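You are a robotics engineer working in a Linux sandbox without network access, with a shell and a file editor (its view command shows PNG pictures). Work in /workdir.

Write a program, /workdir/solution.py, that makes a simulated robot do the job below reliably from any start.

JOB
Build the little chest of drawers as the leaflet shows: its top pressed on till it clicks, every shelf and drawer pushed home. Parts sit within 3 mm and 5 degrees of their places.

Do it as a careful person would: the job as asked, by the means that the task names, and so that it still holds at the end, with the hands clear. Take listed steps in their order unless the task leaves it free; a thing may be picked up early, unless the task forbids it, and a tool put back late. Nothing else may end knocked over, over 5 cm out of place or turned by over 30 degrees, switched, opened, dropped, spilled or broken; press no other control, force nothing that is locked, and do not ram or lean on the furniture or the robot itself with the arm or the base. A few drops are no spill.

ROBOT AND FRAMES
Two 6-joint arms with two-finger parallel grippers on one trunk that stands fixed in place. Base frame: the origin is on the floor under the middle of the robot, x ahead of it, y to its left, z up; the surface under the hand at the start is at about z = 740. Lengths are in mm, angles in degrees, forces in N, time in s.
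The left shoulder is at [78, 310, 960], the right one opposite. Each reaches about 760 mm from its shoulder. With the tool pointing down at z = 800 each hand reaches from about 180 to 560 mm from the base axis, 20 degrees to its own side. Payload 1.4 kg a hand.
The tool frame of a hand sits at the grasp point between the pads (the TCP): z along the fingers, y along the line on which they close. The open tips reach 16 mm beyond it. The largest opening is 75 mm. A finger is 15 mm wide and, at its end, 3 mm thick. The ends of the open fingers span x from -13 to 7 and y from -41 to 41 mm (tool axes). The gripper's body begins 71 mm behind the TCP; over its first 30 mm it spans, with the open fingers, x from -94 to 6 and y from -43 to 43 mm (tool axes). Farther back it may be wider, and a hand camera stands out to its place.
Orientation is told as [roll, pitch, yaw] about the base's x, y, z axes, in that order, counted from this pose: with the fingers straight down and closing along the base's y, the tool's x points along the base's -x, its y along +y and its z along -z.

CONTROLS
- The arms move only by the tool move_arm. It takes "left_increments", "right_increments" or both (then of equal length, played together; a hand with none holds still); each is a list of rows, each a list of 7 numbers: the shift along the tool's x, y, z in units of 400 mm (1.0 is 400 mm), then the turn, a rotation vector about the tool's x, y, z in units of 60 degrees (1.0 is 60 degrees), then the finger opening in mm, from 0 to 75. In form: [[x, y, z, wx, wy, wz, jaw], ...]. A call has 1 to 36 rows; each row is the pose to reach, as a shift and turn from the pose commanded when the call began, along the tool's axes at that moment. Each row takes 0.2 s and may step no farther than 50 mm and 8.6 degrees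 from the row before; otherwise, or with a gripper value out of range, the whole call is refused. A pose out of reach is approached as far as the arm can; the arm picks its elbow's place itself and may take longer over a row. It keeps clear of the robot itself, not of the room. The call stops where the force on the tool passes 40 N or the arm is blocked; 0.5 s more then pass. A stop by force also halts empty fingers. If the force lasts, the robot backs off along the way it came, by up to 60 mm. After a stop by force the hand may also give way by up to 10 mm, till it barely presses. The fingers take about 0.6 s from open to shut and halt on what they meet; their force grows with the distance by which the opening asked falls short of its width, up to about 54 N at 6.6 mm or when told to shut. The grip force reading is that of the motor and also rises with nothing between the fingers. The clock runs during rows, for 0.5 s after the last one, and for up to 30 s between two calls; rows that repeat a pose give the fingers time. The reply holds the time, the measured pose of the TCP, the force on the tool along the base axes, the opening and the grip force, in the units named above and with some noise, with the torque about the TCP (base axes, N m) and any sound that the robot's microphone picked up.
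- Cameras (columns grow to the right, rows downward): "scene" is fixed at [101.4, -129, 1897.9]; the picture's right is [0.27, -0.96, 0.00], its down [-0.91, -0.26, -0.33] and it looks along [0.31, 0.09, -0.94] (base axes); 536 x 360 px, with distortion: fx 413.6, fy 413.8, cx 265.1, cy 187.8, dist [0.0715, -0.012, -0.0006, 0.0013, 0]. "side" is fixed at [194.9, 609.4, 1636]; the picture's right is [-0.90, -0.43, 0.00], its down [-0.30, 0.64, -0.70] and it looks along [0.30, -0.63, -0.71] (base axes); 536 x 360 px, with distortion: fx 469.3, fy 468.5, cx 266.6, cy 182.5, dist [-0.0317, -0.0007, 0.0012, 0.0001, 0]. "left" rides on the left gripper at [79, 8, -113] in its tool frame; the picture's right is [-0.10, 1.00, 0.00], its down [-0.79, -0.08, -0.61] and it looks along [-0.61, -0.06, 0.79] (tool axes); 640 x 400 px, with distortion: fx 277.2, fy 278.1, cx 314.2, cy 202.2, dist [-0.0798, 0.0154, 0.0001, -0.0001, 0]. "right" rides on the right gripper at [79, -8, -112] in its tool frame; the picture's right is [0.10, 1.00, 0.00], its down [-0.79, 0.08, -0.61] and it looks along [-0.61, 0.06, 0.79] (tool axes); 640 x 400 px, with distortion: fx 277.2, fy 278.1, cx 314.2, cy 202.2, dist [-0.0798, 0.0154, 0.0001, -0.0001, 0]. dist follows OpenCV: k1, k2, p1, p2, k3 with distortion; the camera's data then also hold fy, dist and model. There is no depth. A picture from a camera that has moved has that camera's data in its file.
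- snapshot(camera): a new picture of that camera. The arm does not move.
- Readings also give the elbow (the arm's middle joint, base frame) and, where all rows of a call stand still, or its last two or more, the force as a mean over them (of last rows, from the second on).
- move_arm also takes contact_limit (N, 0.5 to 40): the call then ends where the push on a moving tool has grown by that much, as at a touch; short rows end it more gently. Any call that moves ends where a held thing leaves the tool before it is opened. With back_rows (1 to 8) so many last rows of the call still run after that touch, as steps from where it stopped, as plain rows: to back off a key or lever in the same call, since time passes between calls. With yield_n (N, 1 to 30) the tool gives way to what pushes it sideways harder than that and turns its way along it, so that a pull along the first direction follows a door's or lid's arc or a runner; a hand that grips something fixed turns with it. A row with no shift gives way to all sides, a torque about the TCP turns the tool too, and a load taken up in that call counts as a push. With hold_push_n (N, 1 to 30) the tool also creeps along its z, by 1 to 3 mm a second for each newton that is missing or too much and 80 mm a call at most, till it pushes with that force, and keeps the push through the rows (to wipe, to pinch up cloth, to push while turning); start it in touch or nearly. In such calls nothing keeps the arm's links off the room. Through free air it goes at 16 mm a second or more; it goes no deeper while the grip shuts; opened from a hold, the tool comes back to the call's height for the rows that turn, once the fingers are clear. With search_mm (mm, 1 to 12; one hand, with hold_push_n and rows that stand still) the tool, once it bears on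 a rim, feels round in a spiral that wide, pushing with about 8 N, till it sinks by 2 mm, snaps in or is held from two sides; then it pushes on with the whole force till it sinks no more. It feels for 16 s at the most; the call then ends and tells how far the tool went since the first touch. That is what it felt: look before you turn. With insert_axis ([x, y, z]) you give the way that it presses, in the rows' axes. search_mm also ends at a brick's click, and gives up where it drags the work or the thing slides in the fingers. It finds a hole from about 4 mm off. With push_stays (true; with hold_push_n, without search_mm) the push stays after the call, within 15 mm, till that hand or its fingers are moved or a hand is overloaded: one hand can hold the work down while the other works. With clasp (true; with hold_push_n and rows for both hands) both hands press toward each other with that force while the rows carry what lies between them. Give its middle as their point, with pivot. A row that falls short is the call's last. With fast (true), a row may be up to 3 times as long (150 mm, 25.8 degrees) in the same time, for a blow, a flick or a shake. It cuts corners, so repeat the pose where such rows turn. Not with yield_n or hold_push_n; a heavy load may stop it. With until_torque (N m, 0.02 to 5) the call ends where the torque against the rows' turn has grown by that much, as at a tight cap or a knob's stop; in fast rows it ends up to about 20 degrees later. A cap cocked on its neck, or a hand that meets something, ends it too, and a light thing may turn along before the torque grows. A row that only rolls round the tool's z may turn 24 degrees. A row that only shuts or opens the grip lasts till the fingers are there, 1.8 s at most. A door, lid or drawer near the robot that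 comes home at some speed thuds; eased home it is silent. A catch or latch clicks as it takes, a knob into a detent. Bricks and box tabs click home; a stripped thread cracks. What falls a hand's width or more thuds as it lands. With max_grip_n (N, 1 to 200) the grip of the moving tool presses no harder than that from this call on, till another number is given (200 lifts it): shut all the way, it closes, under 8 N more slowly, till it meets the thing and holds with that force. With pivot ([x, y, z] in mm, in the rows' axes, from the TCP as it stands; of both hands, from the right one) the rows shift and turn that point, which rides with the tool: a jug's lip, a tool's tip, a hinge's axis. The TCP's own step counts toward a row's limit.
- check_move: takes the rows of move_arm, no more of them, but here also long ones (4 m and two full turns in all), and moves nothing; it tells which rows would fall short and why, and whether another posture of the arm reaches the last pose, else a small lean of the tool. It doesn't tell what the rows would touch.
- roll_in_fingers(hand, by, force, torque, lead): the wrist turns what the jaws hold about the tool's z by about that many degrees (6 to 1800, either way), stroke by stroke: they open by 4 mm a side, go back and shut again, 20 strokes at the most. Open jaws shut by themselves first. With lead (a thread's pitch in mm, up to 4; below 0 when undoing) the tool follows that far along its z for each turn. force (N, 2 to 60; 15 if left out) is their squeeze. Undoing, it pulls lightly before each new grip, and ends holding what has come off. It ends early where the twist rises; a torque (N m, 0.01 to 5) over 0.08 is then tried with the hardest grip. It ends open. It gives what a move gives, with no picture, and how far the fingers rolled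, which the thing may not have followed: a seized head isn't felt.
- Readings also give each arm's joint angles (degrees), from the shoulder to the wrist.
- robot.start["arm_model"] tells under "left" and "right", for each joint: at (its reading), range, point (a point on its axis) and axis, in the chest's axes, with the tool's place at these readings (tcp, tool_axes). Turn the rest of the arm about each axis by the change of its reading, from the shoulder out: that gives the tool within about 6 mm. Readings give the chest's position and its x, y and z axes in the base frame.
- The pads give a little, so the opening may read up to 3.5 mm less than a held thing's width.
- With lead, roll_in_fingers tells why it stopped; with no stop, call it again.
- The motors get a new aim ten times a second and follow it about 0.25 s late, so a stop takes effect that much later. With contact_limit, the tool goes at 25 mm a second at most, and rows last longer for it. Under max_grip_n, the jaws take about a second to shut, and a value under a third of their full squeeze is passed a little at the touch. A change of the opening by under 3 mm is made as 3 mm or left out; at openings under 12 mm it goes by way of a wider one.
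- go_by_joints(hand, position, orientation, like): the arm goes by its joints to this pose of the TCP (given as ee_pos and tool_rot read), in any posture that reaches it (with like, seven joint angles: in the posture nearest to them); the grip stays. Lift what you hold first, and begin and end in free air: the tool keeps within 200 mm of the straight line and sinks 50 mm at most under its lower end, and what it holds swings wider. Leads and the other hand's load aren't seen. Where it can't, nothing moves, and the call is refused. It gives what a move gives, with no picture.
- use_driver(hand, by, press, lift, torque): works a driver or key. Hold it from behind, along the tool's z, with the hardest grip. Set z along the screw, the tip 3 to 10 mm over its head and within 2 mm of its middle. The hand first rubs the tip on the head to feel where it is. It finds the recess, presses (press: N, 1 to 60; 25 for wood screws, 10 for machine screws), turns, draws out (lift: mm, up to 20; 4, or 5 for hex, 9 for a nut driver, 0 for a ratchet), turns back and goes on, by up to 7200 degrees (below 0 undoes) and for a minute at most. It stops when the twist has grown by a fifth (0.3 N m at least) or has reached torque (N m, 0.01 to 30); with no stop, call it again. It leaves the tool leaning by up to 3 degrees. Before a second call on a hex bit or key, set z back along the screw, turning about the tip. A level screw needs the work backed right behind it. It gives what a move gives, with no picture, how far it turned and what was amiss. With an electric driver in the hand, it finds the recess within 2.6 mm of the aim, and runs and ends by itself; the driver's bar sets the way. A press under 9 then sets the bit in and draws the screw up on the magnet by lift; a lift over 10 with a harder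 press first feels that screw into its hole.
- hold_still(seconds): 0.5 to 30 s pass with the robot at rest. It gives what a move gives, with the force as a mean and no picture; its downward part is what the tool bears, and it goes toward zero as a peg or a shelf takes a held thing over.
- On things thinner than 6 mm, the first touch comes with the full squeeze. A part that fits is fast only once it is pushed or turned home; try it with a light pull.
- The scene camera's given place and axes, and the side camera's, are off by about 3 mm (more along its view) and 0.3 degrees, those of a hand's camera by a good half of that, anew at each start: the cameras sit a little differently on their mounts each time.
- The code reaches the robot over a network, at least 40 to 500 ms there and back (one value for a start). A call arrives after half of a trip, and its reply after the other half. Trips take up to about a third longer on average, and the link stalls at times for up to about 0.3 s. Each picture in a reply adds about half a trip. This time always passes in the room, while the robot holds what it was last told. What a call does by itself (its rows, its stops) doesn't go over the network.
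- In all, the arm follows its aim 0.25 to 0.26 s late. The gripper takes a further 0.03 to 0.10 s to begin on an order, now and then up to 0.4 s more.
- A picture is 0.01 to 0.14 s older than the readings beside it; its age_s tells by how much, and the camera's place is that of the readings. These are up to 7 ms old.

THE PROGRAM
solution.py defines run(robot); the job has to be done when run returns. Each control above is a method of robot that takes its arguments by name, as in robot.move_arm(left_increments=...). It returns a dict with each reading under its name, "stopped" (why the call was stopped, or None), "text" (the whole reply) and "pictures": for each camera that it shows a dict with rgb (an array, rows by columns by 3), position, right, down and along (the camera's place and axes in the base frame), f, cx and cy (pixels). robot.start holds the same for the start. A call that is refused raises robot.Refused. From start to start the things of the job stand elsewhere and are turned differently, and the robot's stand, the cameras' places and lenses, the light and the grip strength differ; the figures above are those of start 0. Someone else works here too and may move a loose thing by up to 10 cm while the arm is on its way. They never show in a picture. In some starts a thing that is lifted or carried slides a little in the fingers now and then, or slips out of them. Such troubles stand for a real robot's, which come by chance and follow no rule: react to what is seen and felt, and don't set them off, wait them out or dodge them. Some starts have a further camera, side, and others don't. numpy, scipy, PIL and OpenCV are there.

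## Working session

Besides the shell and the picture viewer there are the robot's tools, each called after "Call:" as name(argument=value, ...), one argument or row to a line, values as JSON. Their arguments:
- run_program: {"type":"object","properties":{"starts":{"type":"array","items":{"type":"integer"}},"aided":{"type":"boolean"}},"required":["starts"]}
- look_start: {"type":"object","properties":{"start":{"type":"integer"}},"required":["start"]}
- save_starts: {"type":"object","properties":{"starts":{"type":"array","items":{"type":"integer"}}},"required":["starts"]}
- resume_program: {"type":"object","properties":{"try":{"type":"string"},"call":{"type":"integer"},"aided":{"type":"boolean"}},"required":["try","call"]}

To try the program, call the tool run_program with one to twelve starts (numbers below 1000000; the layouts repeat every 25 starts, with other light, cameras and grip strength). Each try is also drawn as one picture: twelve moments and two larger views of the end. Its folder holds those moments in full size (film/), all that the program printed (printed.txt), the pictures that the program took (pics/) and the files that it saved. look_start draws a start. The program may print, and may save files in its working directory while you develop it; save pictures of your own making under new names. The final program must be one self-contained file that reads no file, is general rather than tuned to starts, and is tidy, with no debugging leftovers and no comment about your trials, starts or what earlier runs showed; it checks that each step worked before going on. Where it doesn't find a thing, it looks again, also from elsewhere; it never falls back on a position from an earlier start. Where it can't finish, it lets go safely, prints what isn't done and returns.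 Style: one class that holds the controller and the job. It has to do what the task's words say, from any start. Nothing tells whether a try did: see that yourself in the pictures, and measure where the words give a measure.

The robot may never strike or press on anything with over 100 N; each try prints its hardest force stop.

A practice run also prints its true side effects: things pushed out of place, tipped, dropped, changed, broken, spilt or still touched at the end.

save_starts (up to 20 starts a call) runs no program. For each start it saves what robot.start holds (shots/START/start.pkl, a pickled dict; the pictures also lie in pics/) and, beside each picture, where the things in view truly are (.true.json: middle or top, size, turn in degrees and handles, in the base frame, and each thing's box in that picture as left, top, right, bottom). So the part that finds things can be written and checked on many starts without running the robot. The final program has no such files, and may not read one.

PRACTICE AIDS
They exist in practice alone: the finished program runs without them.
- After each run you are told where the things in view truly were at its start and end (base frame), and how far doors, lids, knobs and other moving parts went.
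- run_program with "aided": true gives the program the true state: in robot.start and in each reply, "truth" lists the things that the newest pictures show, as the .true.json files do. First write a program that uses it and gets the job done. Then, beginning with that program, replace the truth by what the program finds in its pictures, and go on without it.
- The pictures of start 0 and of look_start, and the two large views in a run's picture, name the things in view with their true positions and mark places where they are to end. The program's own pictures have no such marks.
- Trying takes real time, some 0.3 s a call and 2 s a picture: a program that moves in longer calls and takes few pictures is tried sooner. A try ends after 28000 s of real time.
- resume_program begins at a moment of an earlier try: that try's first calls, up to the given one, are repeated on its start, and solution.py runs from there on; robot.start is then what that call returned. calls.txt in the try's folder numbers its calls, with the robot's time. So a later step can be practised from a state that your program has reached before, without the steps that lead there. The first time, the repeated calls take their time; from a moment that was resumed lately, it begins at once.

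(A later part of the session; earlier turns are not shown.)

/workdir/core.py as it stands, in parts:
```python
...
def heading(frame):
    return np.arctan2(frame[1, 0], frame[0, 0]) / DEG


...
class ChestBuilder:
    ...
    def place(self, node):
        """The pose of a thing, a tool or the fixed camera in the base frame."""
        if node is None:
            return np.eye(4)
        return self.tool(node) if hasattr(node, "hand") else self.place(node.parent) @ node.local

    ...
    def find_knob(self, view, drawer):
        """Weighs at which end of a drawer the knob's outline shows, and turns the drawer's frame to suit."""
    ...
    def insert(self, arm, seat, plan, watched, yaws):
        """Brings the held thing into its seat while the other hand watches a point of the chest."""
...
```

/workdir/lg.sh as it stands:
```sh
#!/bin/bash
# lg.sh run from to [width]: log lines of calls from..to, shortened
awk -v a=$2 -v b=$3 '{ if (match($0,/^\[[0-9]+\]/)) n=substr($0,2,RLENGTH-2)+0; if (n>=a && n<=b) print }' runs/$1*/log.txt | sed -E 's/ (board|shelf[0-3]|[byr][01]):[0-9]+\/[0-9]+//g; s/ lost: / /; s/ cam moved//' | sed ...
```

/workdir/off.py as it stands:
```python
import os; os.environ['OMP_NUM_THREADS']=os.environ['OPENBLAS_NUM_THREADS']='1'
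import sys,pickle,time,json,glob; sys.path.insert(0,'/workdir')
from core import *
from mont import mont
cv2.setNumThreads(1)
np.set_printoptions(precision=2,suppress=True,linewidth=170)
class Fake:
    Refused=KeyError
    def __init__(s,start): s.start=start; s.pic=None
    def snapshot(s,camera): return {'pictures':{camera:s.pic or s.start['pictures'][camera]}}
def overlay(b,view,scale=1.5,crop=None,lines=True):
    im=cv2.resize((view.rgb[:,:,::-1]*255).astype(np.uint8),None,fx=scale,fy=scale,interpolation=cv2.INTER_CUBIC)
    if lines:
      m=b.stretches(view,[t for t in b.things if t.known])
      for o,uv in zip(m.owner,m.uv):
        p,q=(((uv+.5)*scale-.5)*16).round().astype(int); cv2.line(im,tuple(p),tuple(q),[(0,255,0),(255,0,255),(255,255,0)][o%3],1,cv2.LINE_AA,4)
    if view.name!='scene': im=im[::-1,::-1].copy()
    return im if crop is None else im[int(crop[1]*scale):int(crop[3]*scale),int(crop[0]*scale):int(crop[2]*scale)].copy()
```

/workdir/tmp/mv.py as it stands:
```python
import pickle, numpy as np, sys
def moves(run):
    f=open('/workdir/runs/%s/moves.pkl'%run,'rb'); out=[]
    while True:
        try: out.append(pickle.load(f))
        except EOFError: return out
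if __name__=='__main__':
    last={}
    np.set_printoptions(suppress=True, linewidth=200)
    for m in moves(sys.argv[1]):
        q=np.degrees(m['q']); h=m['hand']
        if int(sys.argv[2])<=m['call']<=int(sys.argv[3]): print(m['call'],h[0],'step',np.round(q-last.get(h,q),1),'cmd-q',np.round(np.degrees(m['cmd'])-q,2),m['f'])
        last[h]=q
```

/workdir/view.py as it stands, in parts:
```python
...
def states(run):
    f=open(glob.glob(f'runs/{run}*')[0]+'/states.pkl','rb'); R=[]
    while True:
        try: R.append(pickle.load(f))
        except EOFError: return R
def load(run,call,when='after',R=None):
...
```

```bash
cd /workdir && cat s/c_arms.py; cat dev.py x.py build.sh ed.py
```

```text
# ---------------------------------------------------------------- kinematics

JOINTS = [0, 1, 3, 4, 5, 6]  # the readings that belong to real joints
BASE, OFFSET, SAG, LASH, SLACK, MOUNT = (slice(a, b) for a, b in
                                         ((0, 5), (5, 11), (11, 17), (17, 23), (23, 29), (29, 35)))
SLACK_SPREAD = np.array([.12, .08, .08, .1, .1, .1]) * DEG
ERROR_SPREAD = np.r_[7, 7, 4, np.array([1, 1, 1, 1.5, 1.5, 2, 2, 2, 0, .05, .1, .4, .8, 0, .2, .04, .04, .04, .1, .1]) * DEG,
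                     SLACK_SPREAD, 1.8, 1.8, 1.8, np.full(3, .2 * DEG)]
STIFFNESS = np.array([80, 80, 80, 10, 10, 10]) * 1000.  # N mm per radian
FRICTION = np.array([.28, .8, .75, .6, .5, .38]) * DEG  # how far each joint trails its command
TREMORS = FRICTION * list(product([1], *[(1, -1)] * 5))  # swings that free all joints


def forward(arm, joints):
    """Tool pose, and a point and the direction of each joint's axis. Takes stacks of joint angles too."""
    angles = (joints - arm.zero)[..., None, None]
    steps = np.eye(4) + np.sin(angles) * arm.screws + (1 - np.cos(angles)) * (arm.screws @ arm.screws)
    frames = [steps[..., 0, :, :]]
    for i in range(1, 6):
        frames.append(frames[-1] @ steps[..., i, :, :])
    lines = np.stack(frames, -3) @ arm.lines
    return frames[-1] @ arm.rest, lines[..., :3, 0], lines[..., :3, 1]


def inverse(arm, goals, seed, rounds=12):
    """Joint angles for a stack of tool poses, and by how many mm each is missed."""
    joints = np.array(np.broadcast_to(seed, (len(goals), 6)))
    for _ in range(rounds):
        tools, points, axes = forward(arm, joints)
        turn = rotvec(goals[:, :3, :3] @ tools[:, :3, :3].transpose(0, 2, 1))
        error = np.c_[goals[:, :3, 3] - tools[:, :3, 3], 200 * turn]
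        miss = np.linalg.norm(error, axis=1)
        if miss.max() < .01:
            break
        effect = np.concatenate([np.cross(axes, tools[:, None, :3, 3] - points), 200 * axes], -1)
        step = np.linalg.solve(effect @ effect.transpose(0, 2, 1) + 30 * np.eye(6), effect @ error[..., None])[..., 0]
        step *= np.minimum(1, .5 / (np.abs(step).max(1, keepdims=True) + 1e-9))
        joints = np.clip(joints + step, *arm.limits)
    return joints, miss


def load_middle(arm):
    return apply(arm.load.local, (arm.load.shape.low + arm.load.shape.high) / 2)


def gravity_torques(arm, joints):
    """Roughly the torque in N m that the arm's weight puts on each joint."""
    tool, points, axes = forward(arm, joints)
    weights = ((points[2], 8, 2), (points[3], 7, 3), (points[4], 4, 4), (apply(tool, (-44, 0, -110)), 9, 6))
    if arm.load:
        weights += ((apply(tool, load_middle(arm)), WEIGHTS[arm.load.kind], 6),)
    return sum((np.cross(place - points, (0, 0, -newtons / 1000)) * axes).sum(1) * (np.arange(6) < carriers)
               for place, newtons, carriers in weights)


def bend(arm, joints, force, point):
    """By how much the soft joints must be led ahead for a point of the tool to exert a force."""
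    tool, points, axes = forward(arm, joints)
    return np.cross(axes, apply(tool, point) - points) @ force / STIFFNESS


def base_error(arm):
    shoulder = pose(place=arm.lines[0, :3, 0])
    return shoulder @ twisted(np.r_[arm.errors[BASE], 0]) @ inv(shoulder)


def joint_errors(arm, joints):
    errors = arm.errors
    return errors[OFFSET] + errors[SAG] * gravity_torques(arm, joints) + errors[LASH] * arm.backlash + errors[SLACK]


def body_gap(arm, joints):
    """For each row of joint angles, how far the hand, its camera and the wrist stay off the robot's stand and shoulder."""
    tools, points, _ = forward(arm, joints)
    eye, rim = tools[:, :3, :3] @ EYE + tools[:, :3, 3], HAND_RIM @ tools[:, :3, :3].transpose(0, 2, 1) + tools[:, None, :3, 3]
    gaps = [(places - STAND.high)[..., ::2].max(-1).min(1) - radius
            for places, radius in ((eye[:, None], 25), (rim, 8), (points[:, 3:5], 50))]
    return np.min([*gaps, np.maximum(np.linalg.norm(eye[:, :2] - arm.lines[0, :2, 0], axis=1) - 105, eye[:, 2] - 1060)], 0)


def read_pose(reply, hand):
    roll, pitch, yaw = reply[hand + "_tool_rot"]
    return tool_at(*reply[hand + "_ee_pos"], yaw, -pitch, roll)


class ChestBuilder:
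    """The controller and the job."""

    def __init__(self, robot):
        self.robot = robot
        self.random = np.random.default_rng(0)
        self.covariance = np.zeros((0, 0))
        self.heard, self.mishaps = "", 0
        self.left, self.right = self.arms = [self.make_arm(hand) for hand in HANDS]
        self.scene = SimpleNamespace(parent=None, local=camera_pose(robot.start["pictures"]["scene"]),
                                     block=self.add_state([3, 3, 5, *[.3 * DEG] * 3]))
        self.things = []
        self.board = self.add_thing("board", "brown")
        self.plinth, self.top = self.add_thing("plinth"), self.add_thing("top")
        self.uprights = [self.add_thing(kind) for kind in UPRIGHTS]
        self.back = self.add_thing("back", None)
        self.shelves = [self.add_thing("shelf") for _ in range(4)]
        self.drawers = [self.add_thing("drawer", colour) for colour in ("blue", "yellow", "red") for _ in range(2)]

    # ------------------------------------------------------------ arms

    def make_arm(self, hand):
        start = self.robot.start
        model = start["arm_model"][hand]
        chest = np.array(start["chest position"]).round()
        points, axes = np.array(model["point"])[JOINTS] + chest, unit(np.array(model["axis"])[JOINTS])
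        screws = np.zeros((6, 4, 4))
        screws[:, :3, :3], screws[:, :3, 3] = [skew(axis) for axis in axes], np.cross(points, axes)
        u, _, vt = np.linalg.svd(np.array(model["tool_axes"]).T)
        zero, tool = np.array(model["at"])[JOINTS] * DEG, read_pose(start, hand)
        return SimpleNamespace(
            hand=hand, side=1 if hand == "left" else -1, zero=zero, screws=screws,
            lines=np.stack([np.c_[points, np.ones(6)], np.c_[axes, np.zeros(6)]], -1),
            rest=pose(u @ vt, model["tcp"] + chest), limits=np.array(model["range"])[JOINTS].T * DEG,
            mount=inv(tool) @ camera_pose(start["pictures"][hand]), joints=zero.copy(), command=zero.copy(),
            commanded=tool, in_step=False, lead=np.zeros(6), bias=np.zeros(6), backlash=np.zeros(6), tremor=TREMORS[12],
            errors=np.zeros(len(ERROR_SPREAD)), block=self.add_state(ERROR_SPREAD),
            haven=None, focus=np.zeros(3), jaw=75., gap=start[hand + "_finger_gap"],
            load=None, grip=None, opening=75., width=0.)

    def tool(self, arm, joints=None):
        """The true pose of the tool, as well as it is known."""
        joints = arm.joints if joints is None else joints
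        return base_error(arm) @ forward(arm, joints + joint_errors(arm, joints))[0]

    def solve(self, arm, goals):
        """The joint readings at which the tool truly takes these poses, and the misses."""
        goals = inv(base_error(arm)) @ np.array(goals)
        outward = goals[:, :2, 3] - arm.lines[0, :2, 0]
        seeds = np.tile(np.array([0, 10, 100, 40, 90, 0]) * DEG, (len(goals), 1))
        seeds[:, 0] = -np.arctan2(outward[:, 1], outward[:, 0])
        joints, miss = inverse(arm, goals, seeds, 25)
        return joints - joint_errors(arm, joints[len(joints) // 2]), miss

    def reach_margin(self, arm, goals):
        """Degrees by which each pose stays off the joints' limits, a straight elbow, the robot's body and the parts."""
        joints, miss = self.solve(arm, goals)
        margins = np.minimum(joints - arm.limits[0], arm.limits[1] - joints) / DEG
        margins[:, 2] = np.minimum(margins[:, 2], (joints[:, 2] / DEG - 26) / 2)
        gaps = np.minimum(body_gap(arm, joints), self.wrist_gap(arm, joints))
        return np.where(miss < 1, np.minimum(margins.min(1), gaps / 2), -10 - miss)

    def sense(self, arm, reading, rough_joints):
        """Takes in a tool pose as read. The more the arm has moved, the less is known of its slack."""
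        joints = inverse(arm, reading[None], rough_joints)[0][0]
        step = joints - arm.joints
        arm.joints, arm.backlash = joints, np.clip(arm.backlash + step / (.18 * DEG), -1, 1)
        travel = np.abs(step).max() / DEG
        keep = np.exp(-travel / 25)
        slack = np.arange(arm.block.start, arm.block.stop)[SLACK]
        arm.errors[SLACK] *= keep
        self.covariance[slack] *= keep
        self.covariance[:, slack] *= keep
        self.covariance[slack, slack] += (1 - keep ** 2 + .08 * np.clip(travel - .1, 0, 1)) * SLACK_SPREAD ** 2

    def take(self, arm, reply):
        self.sense(arm, read_pose(reply, arm.hand), np.array(reply[arm.hand + "_joint angles"])[JOINTS] * DEG)
        for each in self.arms:
            each.gap = reply[each.hand + "_finger_gap"]

    def send(self, arm, commands):
        """Plays joint commands as rows of tool poses."""
        poses, last = [], arm.commanded
        for goal in forward(arm, np.array(commands))[0]:
            distance, angle = apart(last, goal)
            count = int(max(distance / 46, angle / 7.5)) + 1
            poses += [between(last, goal, k / count) for k in range(1, count + 1)]
            last = goal
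        for first in range(0, len(poses), 36):
            steps = [inv(arm.commanded) @ goal for goal in poses[first:first + 36]]
            rows = [np.r_[s[:3, 3] / 400, rotvec(s[:3, :3]) / DEG / 60, arm.jaw].tolist() for s in steps]
            reply = self.robot.move_arm(**{arm.hand + "_increments": rows})
            arm.commanded = poses[first:first + 36][-1]
            self.take(arm, reply)
            self.heard += "".join(line for line in reply["text"].splitlines() if line.startswith("heard"))
            short = "out of reach" in reply["text"]
            halted = reply["stopped"] or (short and apart(arm.commanded, read_pose(reply, arm.hand))[0] > 15)
            for reset in self.arms if reply["stopped"] else [arm] * short:
                reset.command, reset.commanded, reset.in_step = reset.joints.copy(), forward(reset, reset.joints)[0], False
            for each in self.arms:
                gone = each.gap < 1.2 or (each is arm and "left the tool" in str(reply["stopped"]))
                if each.load and (gone or abs(each.gap - each.width) > 2.5):
                    self.lose(each)
            if halted:
                raise RuntimeError(f"the {arm.hand} arm was stopped")
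            if short:
                return
        arm.command = np.array(commands[-1])

    def lose(self, arm):
        """A thing has left its grip. It may have fallen, or be caught in the fingers in some other way."""
        thing, slid = arm.load, arm.gap > 1.2 and abs(arm.gap - arm.width) < 1.5
        if slid and thing.kind not in FACE_HEIGHT:
            raise RuntimeError(f"the {thing.kind} has slid in the fingers")
        arm.width = arm.gap
        thing.known, thing.fallen = False, True
        if arm.gap < 1.2:
            arm.load = None
            self.put(thing, None, self.place(thing), 0, 0)
        raise RuntimeError(f"the {thing.kind} slipped")

    def get_in_step(self, arm):
        """Rows are relative, so after a stop the commanded pose is set anew, once the hand is in free air."""
        if arm.in_step or self.clearance(self.moving_points(arm), self.tool(arm)[None])[0] < 20:
            return
        goal = forward(arm, arm.joints)[0]
        angles = Rotation.from_matrix(goal[:3, :3] @ np.diag([-1, 1, -1])).as_euler("xyz", degrees=True)
        command = arm.joints.copy()
        try:
            reply = self.robot.go_by_joints(hand=arm.hand, position=goal[:3, 3].tolist(), orientation=angles.tolist(),
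                                            like=np.insert(command / DEG, 2, 0).tolist())
        except self.robot.Refused:
            return
        arm.command, arm.commanded, arm.in_step, arm.bias = command, goal, not reply["stopped"], np.zeros(6)
        self.take(arm, reply)

    def follow(self, arm, path, tremor=None, push=None):
        """Leads the joints along a path, ahead of what friction and the load hold back.

        A tremor (a size for each row) keeps the joints from sticking. A push (a force for each row)
        is exerted at the point that the hand works with.
        """
        last, commands = arm.joints, []
        for row, joints in enumerate(path):
            if tremor is None:
                arm.lead = np.clip(arm.lead + 8 * (joints - last), -FRICTION, FRICTION)
            else:
                arm.lead = arm.tremor * tremor[row] * (-1) ** (len(path) - row)
            commands.append(joints + arm.bias + arm.lead)
            if arm.load:
                commands[-1] += bend(arm, joints, (0, 0, WEIGHTS[arm.load.kind]), load_middle(arm))
            if push is not None:
                commands[-1] += bend(arm, joints, push[row], arm.focus)
            last = joints
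        self.send(arm, commands)
        if tremor is not None and max(tremor) > 0:
            arm.backlash = np.zeros(6)

    def work_with(self, arm, point, way=np.zeros(3)):
        """Sets the point of the tool that works, and picks the tremor that moves it least, or mainly along a way."""
        tool, points, axes = forward(arm, arm.joints)
        swings = TREMORS @ np.cross(axes, apply(tool, point) - points)
        arm.focus, arm.tremor = point, TREMORS[np.linalg.norm(swings - .7 * np.outer(swings @ way, way), axis=1).argmin()]

    def joint_path(self, arm, tools):
        joints, miss = inverse(arm, inv(base_error(arm)) @ np.array(tools), arm.joints, 25)
        if miss[-1] > 8:
            raise RuntimeError(f"a pose is out of the {arm.hand} arm's reach")
        return [q - joint_errors(arm, q) for q in joints]

    def move(self, arm, *goals, step=35):
        """Moves the tool in straight lines through true poses, easing in and out."""
        corners = [self.tool(arm), *goals]
        lengths = [max(distance / step, angle / 6) + 1e-6 for distance, angle in map(apart, corners, corners[1:])]
        tools = []
        for start, end, length in zip(corners, goals, lengths):
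            tools += [between(start, end, share) for share in eased(int(1.25 * length) + 1)]
        self.follow(arm, self.joint_path(arm, tools + tools[-1:]))

    def settle(self, arm, goal, within, tries):
        """In free air, goes to a pose with a fading tremor till the working point is within so many mm of its aim."""
        for _ in range(tries):
            start = self.tool(arm)
            count = int(max(apart(start, goal)) / 8) + 1
            path = self.joint_path(arm, [between(start, goal, min(k / count, 1)) for k in range(1, count + 11)])
            self.follow(arm, path, np.r_[np.full(count, 1.5), np.linspace(2.1, .7, 9), 0])
            tool = self.tool(arm)
            if apart(tool, goal)[0] > 18:
                raise RuntimeError(f"something holds the {arm.hand} arm up")
            arm.bias = np.clip(arm.bias + .6 * (path[-1] - arm.joints), -1.2 * DEG, 1.2 * DEG)
            if np.hypot(np.linalg.norm(apply(tool, arm.focus) - apply(goal, arm.focus)), apart(tool, goal)[1]) < within:
                break

    def set_jaw(self, arm, jaw, rows=4):
        arm.jaw = float(jaw)
        self.send(arm, [arm.command] * rows)



import pickle, time, traceback, copy
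RESUME = None


class Spy:
    def __init__(s, robot):
        s.r = robot; s.start = robot.start; s.Refused = robot.Refused; s.calls = 0; s.last = robot.start; s.truth = robot.start.get('truth'); s.wait = 0
    def __getattr__(s, name):
        def call(**k):
            t = time.time(); s.calls += 1
            r = getattr(s.r, name)(**k); s.wait += time.time() - t
            if name == 'snapshot':
                s.truth = r.get('truth'); s.meta = {a: b for a, b in r['pictures'][k['camera']].items() if a != 'rgb'}
            else: s.last = r
            return r
        return call


def nm(b, t):
    return t.kind[:5].strip() + (t.colour[0] + str(b.drawers.index(t) % 2) if t.kind == 'drawer' else str([x is t for x in b.shelves].index(True)) if t.kind == 'shelf' else '') if t.kind != 'drawer' else t.colour[0] + str([x is t for x in b.drawers].index(True) % 2)


class Dev(ChestBuilder):
    def __init__(s, robot):
        s.out = open('log.txt', 'w'); s.states = open('states.pkl', 'wb'); s.t0 = time.time()
        s.moves = open('moves.pkl', 'wb')
        if RESUME:
            s.robot = Spy(robot); s.unpack(open(RESUME, 'rb').read()); s.robot.calls = int(RESUME.split('_')[-1][:-4])
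        else: super().__init__(Spy(robot))
    def say(s, *a):
        print('[%d]' % s.robot.calls, *[np.round(x, 1).tolist() if isinstance(x, np.ndarray) else '%.2f' % x if isinstance(x, float) else x for x in a], file=s.out, flush=True)
    def state(s): return {k: v for k, v in s.__dict__.items() if k not in ('robot', 'out', 'states', 'moves')}
    def pack(s):
        d = s.state()
        for t in s.things: t.shape = None
        raw = pickle.dumps(d)
        for t in s.things: t.shape = SHAPES[t.kind]
        return raw
    def unpack(s, raw):
        s.__dict__.update(pickle.loads(raw))
        pass
        for t in s.things: t.shape = SHAPES[t.kind]
    def snapshot(s, name):
        view = super().snapshot(name); s.before = None; raw = s.pack(); s.before = raw
        return view
    def dump(s, view):
        before, s.before = s.before, None
        pickle.dump(dict(call=s.robot.calls, cam=view.name, meta=s.robot.meta, before=before, after=s.pack(), truth=s.robot.truth), s.states); s.states.flush()
    def look(s, arm, *a, **k):
        c0 = s.camera(arm.hand)[0]; t = time.process_time()
        view = super().look(arm, *a, **k); s.dump(view)
        s.say('look', arm.hand[0], '' if view.trusted else 'UNTRUSTED', 'cam moved %.1f %.2f' % apart(c0, s.camera(arm.hand)[0]), ' '.join('%s:%d/%.0f' % (nm(s, x), x.shown, 100 * x.support) for x in s.things if x.shown), 'lost:' + ','.join(nm(s, x) for x in s.things if not x.known), '%.1fs' % (time.process_time() - t))
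        return view
    def find_board(s):
        try: super().find_board()
        finally:
            s.dump(SimpleNamespace(name='scene')); s.say('board', s.board.local[:2, 3], heading(s.board.local), 'lost:' + ','.join(nm(s, x) for x in s.things if not x.known))
    def search(s, view, thing, *a, **k):
        r = super().search(view, thing, *a, **k); s.say('search', nm(s, thing), r, s.place(thing)[:3, 3], heading(s.place(thing))); return r
    def send(s, arm, commands):
        try: super().send(arm, commands)
        finally: s.sent(arm, commands)
    def sent(s, arm, commands):
        L = s.robot.last
        pickle.dump(dict(call=s.robot.calls, hand=arm.hand, cmd=np.array(commands[-1]), q=arm.joints, f=L[arm.hand + '_ft_force'], t=L[arm.hand + '_ft_torque'], gap=arm.gap, grip=L[arm.hand + '_grip_force'], text=L['text']), s.moves); s.moves.flush()
        if L['stopped']: s.say('STOPPED', arm.hand, L['stopped'])
        odd = [l for l in L['text'].split('\n') if not l.startswith(('clock', 'left_', 'right_', 'chest ', 'stops so far', 'left joints', 'right joints'))]
        if odd: s.say('TEXT', odd)
        if np.linalg.norm(L[arm.hand + '_ft_force']) > 20: s.say('FORCE', np.array(L[arm.hand + '_ft_force']))
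    def settle(s, arm, goal, *a, **k):
        n = s.robot.calls; r = super().settle(arm, goal, *a, **k); T = s.tool(arm)
        s.say('settle', arm.hand[0], s.robot.calls - n, 'err', T[:3, 3] - goal[:3, 3], rotvec(T[:3, :3] @ goal[:3, :3].T) / DEG); return r
    def set_jaw(s, arm, jaw, *a, **k):
        super().set_jaw(arm, jaw, *a, **k); s.say('jaw', arm.hand[0], jaw, arm.gap, s.robot.last[arm.hand + '_grip_force'])
    def grasp(s, arm, thing, grip):
        s.say('grip', arm.hand[0], nm(s, thing), 'w', grip.width, grip.worth, grip.tool[:3, 3], grip.tool[:3, 2], 'at', s.place(thing)[:3, 3], heading(s.place(thing)), 'up', s.place(thing)[2, :3])
        super().grasp(arm, thing, grip)
    def slid_pose(s, thing, view):
        t = time.process_time(); r = super().slid_pose(thing, view); s.say('SLID?', nm(s, thing), '%.1f %.1f' % apart(r, s.place(thing)), '%.0fs' % (time.process_time() - t)); return r
    def lift(s, arm, thing, grip):
        super().lift(arm, thing, grip)
        name = nm(s, thing); drops = getattr(s, 'drops', [])
        s.pending = None
        if name in drops: drops.remove(name); s.pending = thing
    def follow(s, arm, path, *a, **k):
        if getattr(s, 'pending', None) is not None and arm.load is s.pending:
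            s.pending = None; n = int(s.random.integers(1, min(len(path), 15) + 1))
            super().follow(arm, path[:n]); load, arm.load = arm.load, None
            s.say('DROP', nm(s, load), s.place(load)[:3, 3], s.place(load)[2, :3])
            s.set_jaw(arm, min(arm.width + getattr(s, "wide", 12), 75), 4); arm.load = load; s.set_jaw(arm, 0, 6)
            raise RuntimeError('not dropped')
        super().follow(arm, path, *a, **k)
    def set_down(s, arm, frame):
        s.say('SETDOWN', arm.hand[0], nm(s, arm.load), (inv(s.board.local) @ frame)[:3, 3], heading(frame), frame[2, :3]); super().set_down(arm, frame)
    def hand_over(s, giver):
        t = time.process_time(); s.say('HANDOVER', giver.hand[0], nm(s, giver.load)); super().hand_over(giver); s.say('handed %.0fs' % (time.process_time() - t))
    def fallen_pose(s, thing, views, centre):
        t = time.process_time()
        pickle.dump(dict(state=s.pack(), thing=[x is thing for x in s.things].index(True), centre=centre, truth=s.robot.truth,
                         views=[SimpleNamespace(**{k: v for k, v in w.__dict__.items() if k != 'channels'} | dict(rgb=(w.rgb * 255).astype(np.uint8), clues=w.clues.astype(np.float16))) for w in views]), open('hunt_%d.pkl' % s.robot.calls, 'wb'))
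        r = super().fallen_pose(thing, views, centre)
        s.say('HUNT', nm(s, thing), len(views), apply(r, middle(thing.kind)), heading(r), 'up', r[2, :3] * 10, '%.0fs' % (time.process_time() - t)); return r
    def offset(s, thing, seat, point=(0, 0, 0)):
        r = super().offset(thing, seat, point); s.say('  offset', nm(s, thing), r if r.size < 7 else np.abs(r).max(0)); return r
    def attempt(s, name, step, *a):
        def logged(*a):
            try: step(*a)
            except RuntimeError as e: s.say('TROUBLE', name, e); raise
        s.say('STEP', name)
        import io, contextlib
        with contextlib.redirect_stdout(io.StringIO()): r = super().attempt(name, logged, *a)
        s.stepno = getattr(s, 'stepno', 0) + 1; s.checkpoint('s%d' % s.stepno); return r
    def steps(s):
        if not RESUME: return super().steps()
        if s.stepno > 8:
            class Fixed(list):
                def sort(self, **k): pass
            order = s.shelves if getattr(s, 'sorted', 0) else sorted(s.shelves, key=lambda t: (t.parent is not s.plinth, round(t.local[2, 3] / 45) * (t.parent is s.plinth), t.local[1, 3]))
            keep, s.shelves = s.shelves, Fixed(order); out = [x for x in super().steps()][s.stepno:]; s.shelves = order; return out
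        import itertools
        return itertools.islice(super().steps(), s.stepno, None)
    def push_home(s, thing, seat):
        n = s.robot.calls; c = s.plinth.local
        try: super().push_home(thing, seat)
        finally: s.say('PUSHED', nm(s, thing), s.robot.calls - n, (inv(s.plinth.local @ seat) @ s.place(thing))[:3, 3], 'chest moved %.1f %.1f' % apart(c, s.plinth.local))
    def touched_depth(s, arm, thing, seat):
        r = super().touched_depth(arm, thing, seat); s.say('  touch %.1f' % r, (inv(s.plinth.local @ seat) @ s.tool(arm) @ inv(pusher(thing.kind, seat)))[:3, 3], 'seen %.1f' % (inv(seat) @ thing.local)[0, 3]); return r
    def look_both(s, arm, thing):
        r = super().look_both(arm, thing); s.say('  support', nm(s, thing), float(r)); return r
    def route(s, arm, goal, points):
        t = time.process_time(); r = super().route(arm, goal, points); s.say('route', arm.hand[0], len(r), goal[:3, 3], '%.1fs' % (time.process_time() - t)); return r
    def try_entry(s, arm, seat, plan, scatter):
        t = arm.load; n = s.robot.calls; ok = super().try_entry(arm, seat, plan, scatter)
        rot = rotvec((inv(s.place(s.plinth) @ seat) @ s.place(t))[:3, :3]) / DEG
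        s.say('TRIAL', {'drawer': 'D' + str(t.colour)[0], 'top': 'T', 'back': 'B', 'shelf': 'S'}.get(t.kind, 'U'), 0, int(ok), s.robot.calls - n, np.zeros(3), ChestBuilder.offset(s, t, seat @ plan.goal, plan.tips[0]), rot)
        return ok
    def feed_on(s, arm, seat, plan):
        ok = super().feed_on(arm, seat, plan); s.say('FEDON', nm(s, arm.load), bool(ok), ChestBuilder.offset(s, arm.load, seat, plan.tips[0])); return ok
    def checkpoint(s, name):
        s.before = None; open('ck_%s_%d.pkl' % (name, s.robot.calls), 'wb').write(s.pack()); s.say('CHECKPOINT', name, 'real %.0f wait %.0f cpu %.0f' % (time.time() - s.t0, s.robot.wait, time.process_time()))
    def report(s):
        for arm in s.arms: e = arm.errors; s.say(arm.hand, 'base', e[:3], e[3:5] / DEG, 'off', e[OFFSET] / DEG, 'lash', e[LASH] / DEG * 10, 'mount', e[MOUNT][:3], 'bias', arm.bias / DEG)
        for t in s.things: s.say(nm(s, t), t.known, s.place(t)[:3, 3], heading(s.place(t)), 'knob', float(t.knob))


def run(robot):
    b = Dev(robot)
    try: script(b)
    except Exception:
        b.say(traceback.format_exc()); print(traceback.format_exc().splitlines()[-1])
    b.checkpoint('end'); b.report()


def ticket():
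    import os
    for n in range(100):
        try: os.mkdir('/workdir/tmp/tickets/%d' % n); return n
        except FileExistsError: pass
        except Exception: return int(time.time() * 1000) % 6
def script(b):
    rng = np.random.default_rng(int(time.time()) + 1000 * ticket())
    class Chance:
        def __contains__(s, name): return rng.random() < {'back': 0, 'right': .1, 'divid': .1, 'left': .1, 'top': .25}.get(name, .2)
        def remove(s, name): pass
    Dev.drops = Chance(); b.wide = 14
    b.random = rng
    b.build()
#!/bin/bash
# build.sh [dev files...]: core.py = the program; solution.py = core + dev files
cd /workdir; cat s/[a-z]_*.py > core.py; cat core.py "$@" > solution.py
rm -rf tmp/tickets; mkdir -p tmp/tickets; chmod 777 tmp/tickets
def sub(f,*pairs):
    p='/workdir/'+f; t=open(p).read()
    for a,b in zip(pairs[::2],pairs[1::2]):
        assert t.count(a)==1,(f,t.count(a),a); t=t.replace(a,b)
    open(p,'w').write(t)
def method(f,name,new):
    """replace a whole method (or add when name starts with + : before that method)"""
    import re
    p='/workdir/'+f; t=open(p).read(); add=name[0]=='+'; name=name.lstrip('+')
    m=re.search(r'(    @staticmethod\n)?    def '+name+r'\(.*?(?=\n    def |\n    @|\n    # ---|\n\n\ndef |\Z)',t,re.S); assert m,name
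    t=t[:m.start()]+(new.strip('\n')+'\n' if new.strip() else '')+('\n'+t[m.start():] if add else t[m.end()+(0 if new.strip() else 1):])
    open(p,'w').write(t)
```

```bash
cd /workdir && ./lg.sh 033_start2135 92 112 200 | head -50; PYTHONPATH=$PYTHONPATH:. python tmp/w7.py 033_start2135 96 104; cat tmp/w7.py
```

```text
[93] look l  1.1 0.16 plint:49/79 top:37/79 divid:100/76 left:90/59 back:58/35 0.1s
[94] settle l 1 err [-0.7, 2.0, 1.1] [0.3, -0.2, 0.2]
[95] look l  0.6 0.08 plint:41/78 top:39/91 divid:106/69 left:84/51 back:54/29 0.1s
[97] settle l 2 err [-1.5, 0.4, -0.4] [0.1, 0.2, -0.0]
[98] jaw l 0 11.50 58.90
[99] route l 2 [456.4, -27.9, 943.7] 0.2s
[100] TROUBLE stand the divider something holds the left arm up
[100] route l 2 [456.4, -27.9, 943.7] 0.2s
[101] TROUBLE stand the divider something holds the left arm up
[101] HANDOVER l divid
[101] route l 3 [322.1, 50.9, 912.4] 0.4s
[102] route r 2 [202.7, -28.3, 997.6] 0.2s
[104] search plint False [496.4, -59.0, 749.3] -38.34
[104] search top False [322.0, 180.5, 764.2] -89.64
[104] SLID? divid 50.1 1.0 1s
[104] search shelf3 False [323.1, 352.7, 757.2] 0.67
[104] search b0 False [497.7, -207.9, 748.8] -0.35
[104] search y0 False [567.5, -411.2, 747.7] 49.88
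[104] search r1 False [498.3, -293.5, 748.1] -0.30
[104] look r  1.2 0.04 plint:42/7 top:94/5 right:65/8 divid:124/70 left:21/2 back:12/2 lost:plint,top,shelf3,b0,y0,r1 13.0s
[104] TROUBLE stand the divider the divider has slid in the fingers
[104] route r 2 [170.0, -460.0, 1010.0] 0.2s
[106] search plint True [409.4, -265.3, 749.0] -48.03
[106] search top False [322.0, 180.5, 764.2] -89.64
[106] search shelf3 False [323.1, 352.7, 757.2] 0.67
[106] search b0 True [388.9, -411.4, 748.8] -12.10
[106] search y0 True [214.5, -334.0, 749.0] 98.57
[106] search r1 True [201.4, -464.5, 749.0] -21.57
[106] TROUBLE stand the divider a pose is out of the left arm's reach
[107] search top False [322.0, 180.5, 764.2] -89.64
[107] search shelf3 False [323.1, 352.7, 757.2] 0.67
[107] HANDOVER l divid
[107] route l 2 [304.2, 24.2, 939.9] 0.2s
[108] route r 2 [174.4, -62.4, 1018.1] 0.2s
[110] search shelf1 True [307.9, 168.0, 757.7] -10.22
[110] search shelf2 False [323.3, 266.3, 757.4] 0.21
[110] look r  1.0 0.09 plint:17/72 right:10/79 divid:95/75 left:10/4 back:4/15 lost:top,shelf2,shelf3 1.6s
[110] grip r divid w 12 0.40 [45.0, 0.0, 68.9] [-0.3, 0.0, -1.0] at [388.9, 13.2, 853.4] -70.16 up [0.0, 0.7, 0.8]
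[110] route r 3 [330.7, -70.0, 950.5] 0.2s
[112] search y1 False [315.0, -154.5, 748.8] 107.16
[112] search r0 False [327.6, -295.4, 749.5] -12.02
[112] look r  2.2 0.48 plint:12/60 divid:155/52 lost:top,shelf2,shelf3,y1,r0 3.2s
96 l [  2.  14. 139. -21.  90.  -1.] [-0.2 -0.2  0.   0.1 -0.2 -0.1] [453. 285. 841.] cmd [-0.  1.  1.] [-0.8, 0.0, -3.2] room 7 wrist 40 body 129
97 l [  2.  13. 139. -21.  90.  -1.] [-0.1  0.1 -0.3 -0.1 -0.1  0. ] [450. 287. 840.] cmd [2. 0. 1.] [-4.5, 0.9, 0.1] room 5 wrist 40 body 129
98 l [  2.  13. 139. -21.  89.  -1.] [-0.   0.  -0.3  0.3  0.1  0.1] [451. 287. 842.] cmd [1. 0. 0.] [-1.4, -0.2, 0.0] room -0 wrist 40 body 129
99 l [  2.   6. 135. -10.  89.  -1.] [ 0.2 -1.4 -1.   0.8  0.4  0.1] [458. 287. 892.] cmd [ 4. -1. 13.] [3.0, 0.0, -4.4] room -0 wrist 40 body 142
100 l [ 35.  29.  91.  25. 102.   3.] [  3.3  -2.   -3.3  -5.3 -14.4  -5.2] [471.  41. 906.] cmd [-10. -77.  46.] [-2.8, 7.7, -7.1] room 40 wrist 40 body 173
101 l [ 35.  29.  91.  25. 102.   2.] [  3.5  -3.5  -3.   -6.6 -14.3  -5. ] [472.  41. 909.] cmd [-10. -80.  61.] [-0.2, 7.4, -8.8] room 40 wrist 40 body 174
102 l [ 41.  -8. 144.  -6.  73. -55.] [-0.2 -0.9  0.3 -2.7 -0.4 -0.8] [320.  51. 913.] cmd [ 6. -5. 12.] [1.6, -4.2, -1.7] room 40 wrist 40 body 78
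103 r [ 77. -14. 120.  45. 131.  53.] [-0.1  0.1  0.2 -0.7  0.2 -0.3] [ 201.  -29. 1001.] cmd [ 2.  1. -0.] [-0.2, 2.3, 3.6] room 40 wrist 40 body 125
import sys; sys.path.insert(0,'/workdir'); sys.path.insert(0,'/workdir/tmp')
from view import *
from mv import moves
run=sys.argv[1]; a,z=int(sys.argv[2]),int(sys.argv[3]); R=states(run)
c=max(s['call'] for s in R if s['call']<=a); b,v,s=load(run,c,R=R)
for m in moves(run):
    if a<=m['call']<=z:
        arm=b.arms[HANDS.index(m['hand'])]; T=b.tool(arm,m['q']); print(m['call'],m['hand'][0],(m['q']/DEG).round(),((m['cmd']-m['q'])/DEG).round(1),T[:3,3].round(),'cmd',(b.tool(arm,m['cmd'])[:3,3]-T[:3,3]).round(),m['f'],'room %.0f wrist %.0f body %.0f'%(b.clearance(hand_points(m['gap']),T[None])[0],b.wrist_gap(arm,m['q'][None])[0],body_gap(arm,m['q'][None])[0]))
```

```bash
cd /workdir && cat view.py | head -60; cat s/b_pictures.py | sed -n '/def outline_evidence/,/^def /p'; ./lg.sh 033_start2139 555 640 170 | grep -v "settle\|route" | head -60
```

```text
from off import *
from PIL import Image
def states(run):
    f=open(glob.glob(f'runs/{run}*')[0]+'/states.pkl','rb'); R=[]
    while True:
        try: R.append(pickle.load(f))
        except EOFError: return R
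def load(run,call,when='after',R=None):
    d=glob.glob(f'runs/{run}*')[0]; R=R or states(run); k=[i for i,s in enumerate(R) if s['call']==call][-1]; s=R[k]
    b=ChestBuilder.__new__(ChestBuilder); b.__dict__.update(pickle.loads(s[when]))
    for t in b.things: t.shape=SHAPES[t.kind]
    fs=[x for x in sorted(glob.glob(f"{d}/pics/*_{s['cam']}.json"),key=lambda x:int(os.path.basename(x).split('_')[0])) if '/000_' not in x]
    same=lambda m:np.allclose(m['position'],s['meta']['position'],atol=1e-3) and np.allclose(m['along'],s['meta']['along'],atol=1e-5) and abs(m.get('age_s',0)-s['meta'].get('age_s',0))<1e-6
    f=[min((x for x in fs if same(json.load(open(x)))),key=lambda x:abs(int(os.path.basename(x).split('_')[0])-1.15*call))[:-4]+'png']
    pic=dict(s['meta'],rgb=np.array(Image.open(f[0]).convert('RGB')))
    b.robot=Fake(None); b.robot.pic=pic
    return b,make_view(s['cam'],pic),s
if __name__=='__main__':
    # view.py run cols scale call[b|a|n] ...   (b before, a after, n no lines; 'all' draws lost things too)
    run,cols,scale=sys.argv[1],int(sys.argv[2]),float(sys.argv[3]); R=states(run); ims=[]; crop=None; L=[]
    for c in sys.argv[4:]:
        if ',' in c: crop=[int(x) for x in c.split(',')]; continue
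        m=c[-1] if c[-1] in 'abn' else 'a'; b,v,s=load(run,int(c.rstrip('abn')),'before' if m=='b' else 'after',R)
        ims.append(overlay(b,v,scale,crop,m!='n')); L.append(c)
    mont(ims,'tmp/a.png',cols,labels=L)
def outline_evidence(view, ends, size):
    """Above zero where the picture has edges all along an outline that is size pixels wide, else below."""
    shifts = np.array(list(product(np.linspace(-size / 12, size / 12, 5), repeat=2)))
    contrast = edge_profiles(view, (ends + shifts[:, None, None]).reshape(-1, 2, 2), 1).max(1).reshape(len(shifts), -1)
    score = np.average(contrast / (contrast + .05), 1, np.linalg.norm(ends[:, 1] - ends[:, 0], axis=1)).max()
    return np.clip((score - np.clip(.76 - .009 * size, .5, .7)) / .1, -1, 1) * np.clip(size / 15, .5, 2)


def face_template(kind, yaw, step):
[556] look r  1.0 0.19 plint:18/72 right:13/35 0.1s
[558] jaw r 0 51.70 54.40
[559] SETDOWN r b1 [-90.0, 165.0, 9.0] -35.01 [-0.0, 0.0, 1.0]
[560] DROP b1 [463.1, -360.2, 974.9] [0.2, -0.1, 1.0]
[561] TEXT ['heard: thud']
[561] jaw r 65.70 65.50 0.10
[562] TROUBLE slide a blue drawer in the drawer slipped
[567] look r  0.6 0.10 plint:43/79 top:106/60 right:45/36 divid:35/61 left:34/73 lost:b1 0.1s
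[567] search b1 False [464.0, -360.2, 979.2] -9.30
[569] look r  1.3 0.40 plint:21/66 top:41/63 right:38/53 divid:4/34 lost:b1 0.1s
[569] search b1 False [464.0, -360.2, 979.2] -9.30
[571] look r  0.7 0.08 plint:18/71 top:18/60 right:13/62 divid:2/61 lost:b1 0.1s
[571] search b1 False [464.0, -360.2, 979.2] -9.30
[571] HUNT b1 4 [395.9, -351.2, 796.8] 169.40 up [6.0, -0.2, 8.0] 6s
[573] look r  0.7 0.21 plint:22/80 top:6/71 right:20/60 divid:1/66 0.6s
[573] grip r b1 w 52 1 [0.0, 0.0, 31.0] [-0.4, 0.0, -0.9] at [386.0, -348.1, 779.9] 169.14 up [0.6, -0.0, 0.8]
[575] look r  1.1 0.32 plint:28/79 top:48/42 right:33/33 1.1s
[577] look r  0.4 0.07 plint:31/76 top:4/0 right:15/28 0.6s
[579] jaw r 0 51.70 55.60
[580] SETDOWN r b1 [-80.0, 205.0, 9.0] -45.02 [-0.0, -0.0, 1.0]
[583] SLID? b1 0.9 0.1 1s
[583] look r  1.6 0.39 1.8s
[587] jaw r 72 71.60 0.10
[589] look r  2.2 0.32 0.8s
[589] grip l b1 w 52 1 [-47.0, 0.0, 28.0] [0.7, 0.0, -0.7] at [377.8, 2.1, 757.6] -45.12 up [0.0, -0.0, 1.0]
[592] look l  1.1 0.11 plint:18/58 top:36/54 right:34/58 divid:37/46 left:27/80 back:4/55 0.6s
[594] look l  0.7 0.11 plint:8/61 top:6/6 right:31/70 divid:32/45 left:26/81 back:4/7 0.6s
[597] jaw l 0 51.70 54.90
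[600] look l  0.5 0.05 plint:7/67 top:4/14 right:3/23 divid:22/47 left:6/93 back:4/11 0.3s
[602] look r  0.8 0.22 plint:46/83 top:71/52 right:58/56 divid:20/58 left:16/85 0.4s
[604] look l  0.5 0.07 plint:7/71 divid:27/48 left:5/96 0.2s
[605] look r  0.2 0.07 plint:46/83 top:71/53 right:58/58 divid:20/55 left:17/85 0.3s
[605]   support b1 0.57
[605]   offset b1 [2.3, 0.7, 2.0]
[608] look l  0.8 0.06 plint:6/71 divid:27/42 left:11/80 0.1s
[609] look r  0.6 0.08 plint:46/77 top:69/54 right:58/57 divid:21/50 left:17/84 0.3s
[609]   support b1 0.50
[609]   offset b1 [-0.3, 1.4, 0.5]
[612] look l  0.5 0.12 plint:15/71 right:7/57 divid:28/38 left:17/46 0.5s
[613] look r  0.6 0.12 plint:39/74 top:70/53 right:58/57 divid:21/57 left:10/73 0.3s
[613]   support b1 0.44
[613]   offset b1 [[-1.3, -1.2, 0.9]]
[613] TRIAL Db 0 1 11 [0.0, 0.0, 0.0] [-1.3, -1.2, 0.9] [-0.1, -0.1, -0.5]
[615] look l  0.4 0.08 plint:28/63 right:20/70 divid:17/42 left:13/25 0.1s
[616] look r  0.3 0.07 plint:39/70 top:69/54 right:58/56 divid:17/53 left:10/79 0.1s
[616]   support b1 0.34
[616]   offset b1 [-1.4, -1.2, 1.0]
[616] FEDON b1 True [-57.4, -1.2, 1.0]
[618] jaw l 72 71.60 0.10
[618]   offset b1 [-57.3, -1.2, 1.2]
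[620] look l  0.8 0.08 plint:12/73 divid:31/41 left:28/68 0.1s
[621] look r  0.3 0.04 plint:39/69 top:69/53 right:58/54 divid:21/59 left:10/79 0.1s
[621]   support b1 0.53
[621]   offset b1 [-58.2, -0.3, -0.4]
[623] look l  0.6 0.09 plint:24/63 top:3/8 right:21/77 divid:19/56 left:4/95 0.1s
[625]   touch -37.8 [-37.7, -0.5, 6.8] seen -58.2
[626] look r  0.5 0.08 plint:39/73 top:69/53 right:58/56 divid:21/59 left:9/84 0.2s
[626]   touch -38.2 [-38.1, -0.7, 6.9] seen -37.4
[627]   touch -18.6 [-18.5, -0.6, 6.9] seen -37.4
[628] look r  0.1 0.03 plint:39/74 top:69/53 right:58/59 divid:21/54 left:9/83 0.1s
```

View /workdir/start0/pics/000_scene.png

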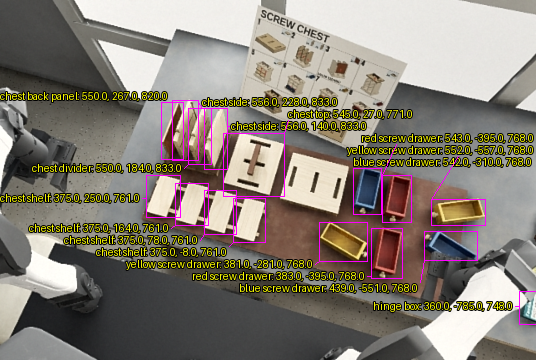

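```bash
cd /workdir && cat > tmp/kn.py <<'E'
import sys; sys.path.insert(0,'/workdir')
from view import *
import core
run=sys.argv[1]; a,z,k=int(sys.argv[2]),int(sys.argv[3]),int(sys.argv[4]); R=states(run)
orig=core.outline_evidence
for s in R:
    if a<=s['call']<=z and s['cam']!='scene':
        b,v,_=load(run,s['call'],R=R); d=b.drawers[k]; L=[]
        def spy(view,ends,size):
            r=orig(view,ends,size); L.append((len(ends),round(size),round(float(r),2))); return r
        core.outline_evidence=spy
        k0=pickle.loads(s['before'])['drawers'][k].knob; k1=d.knob
        if d.known: b.find_knob(v,d)
        print(s['call'],s['cam'],d.shown,'%.2f'%d.support,'knob %.1f -> %.1f'%(k0,k1),'head %.0f'%heading(b.place(d)),L)
E
python tmp/kn.py 033_start2139 556 621 1; python view.py 033_start2139 3 0.7 573 583 589 592 594 604
```

```text
556 right 158 0.72 knob 3.0 -> 3.0 head 21 []
567 right 0 0.00 knob 3.0 -> 3.0 head -9 []
569 right 0 0.00 knob 3.0 -> 3.0 head -9 []
571 right 0 0.00 knob 3.0 -> 3.0 head -9 []
573 right 78 0.46 knob 3.0 -> 3.0 head 169 [(14, 26, -1.74)]
575 right 129 0.34 knob 3.0 -> 3.0 head 170 []
577 right 142 0.35 knob 3.0 -> 3.0 head 170 []
583 right 164 0.33 knob 3.0 -> 3.0 head -45 []
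589 right 153 0.32 knob 3.0 -> 3.0 head -45 []
592 left 104 0.46 knob 3.0 -> 3.0 head -46 [(14, 39, 2.0)]
594 left 98 0.47 knob 3.0 -> 3.0 head -46 [(14, 42, 2.0)]
600 left 68 0.45 knob 3.0 -> 3.0 head -46 [(14, 43, 2.0)]
602 right 60 0.46 knob 3.0 -> 3.0 head -46 [(14, 15, -0.99)]
604 left 66 0.65 knob 3.0 -> 3.0 head -46 [(14, 42, 2.0)]
605 right 59 0.49 knob 3.0 -> 2.6 head -46 [(14, 15, 0.4)]
608 left 68 0.50 knob 2.6 -> 3.0 head -46 [(14, 43, 2.0)]
609 right 59 0.49 knob 3.0 -> 2.6 head -46 [(14, 15, 0.36)]
612 left 59 0.41 knob 2.6 -> 3.0 head -38 [(14, 43, 2.0)]
613 right 35 0.48 knob 3.0 -> 3.0 head -38 []
615 left 48 0.28 knob 3.0 -> 3.0 head -38 []
616 right 15 0.48 knob 3.0 -> 3.0 head -38 []
620 left 41 0.55 knob 3.0 -> 3.0 head -38 [(14, 27, 1.78)]
621 right 33 0.50 knob 3.0 -> 3.0 head -38 [(14, 14, 0.94)]
```

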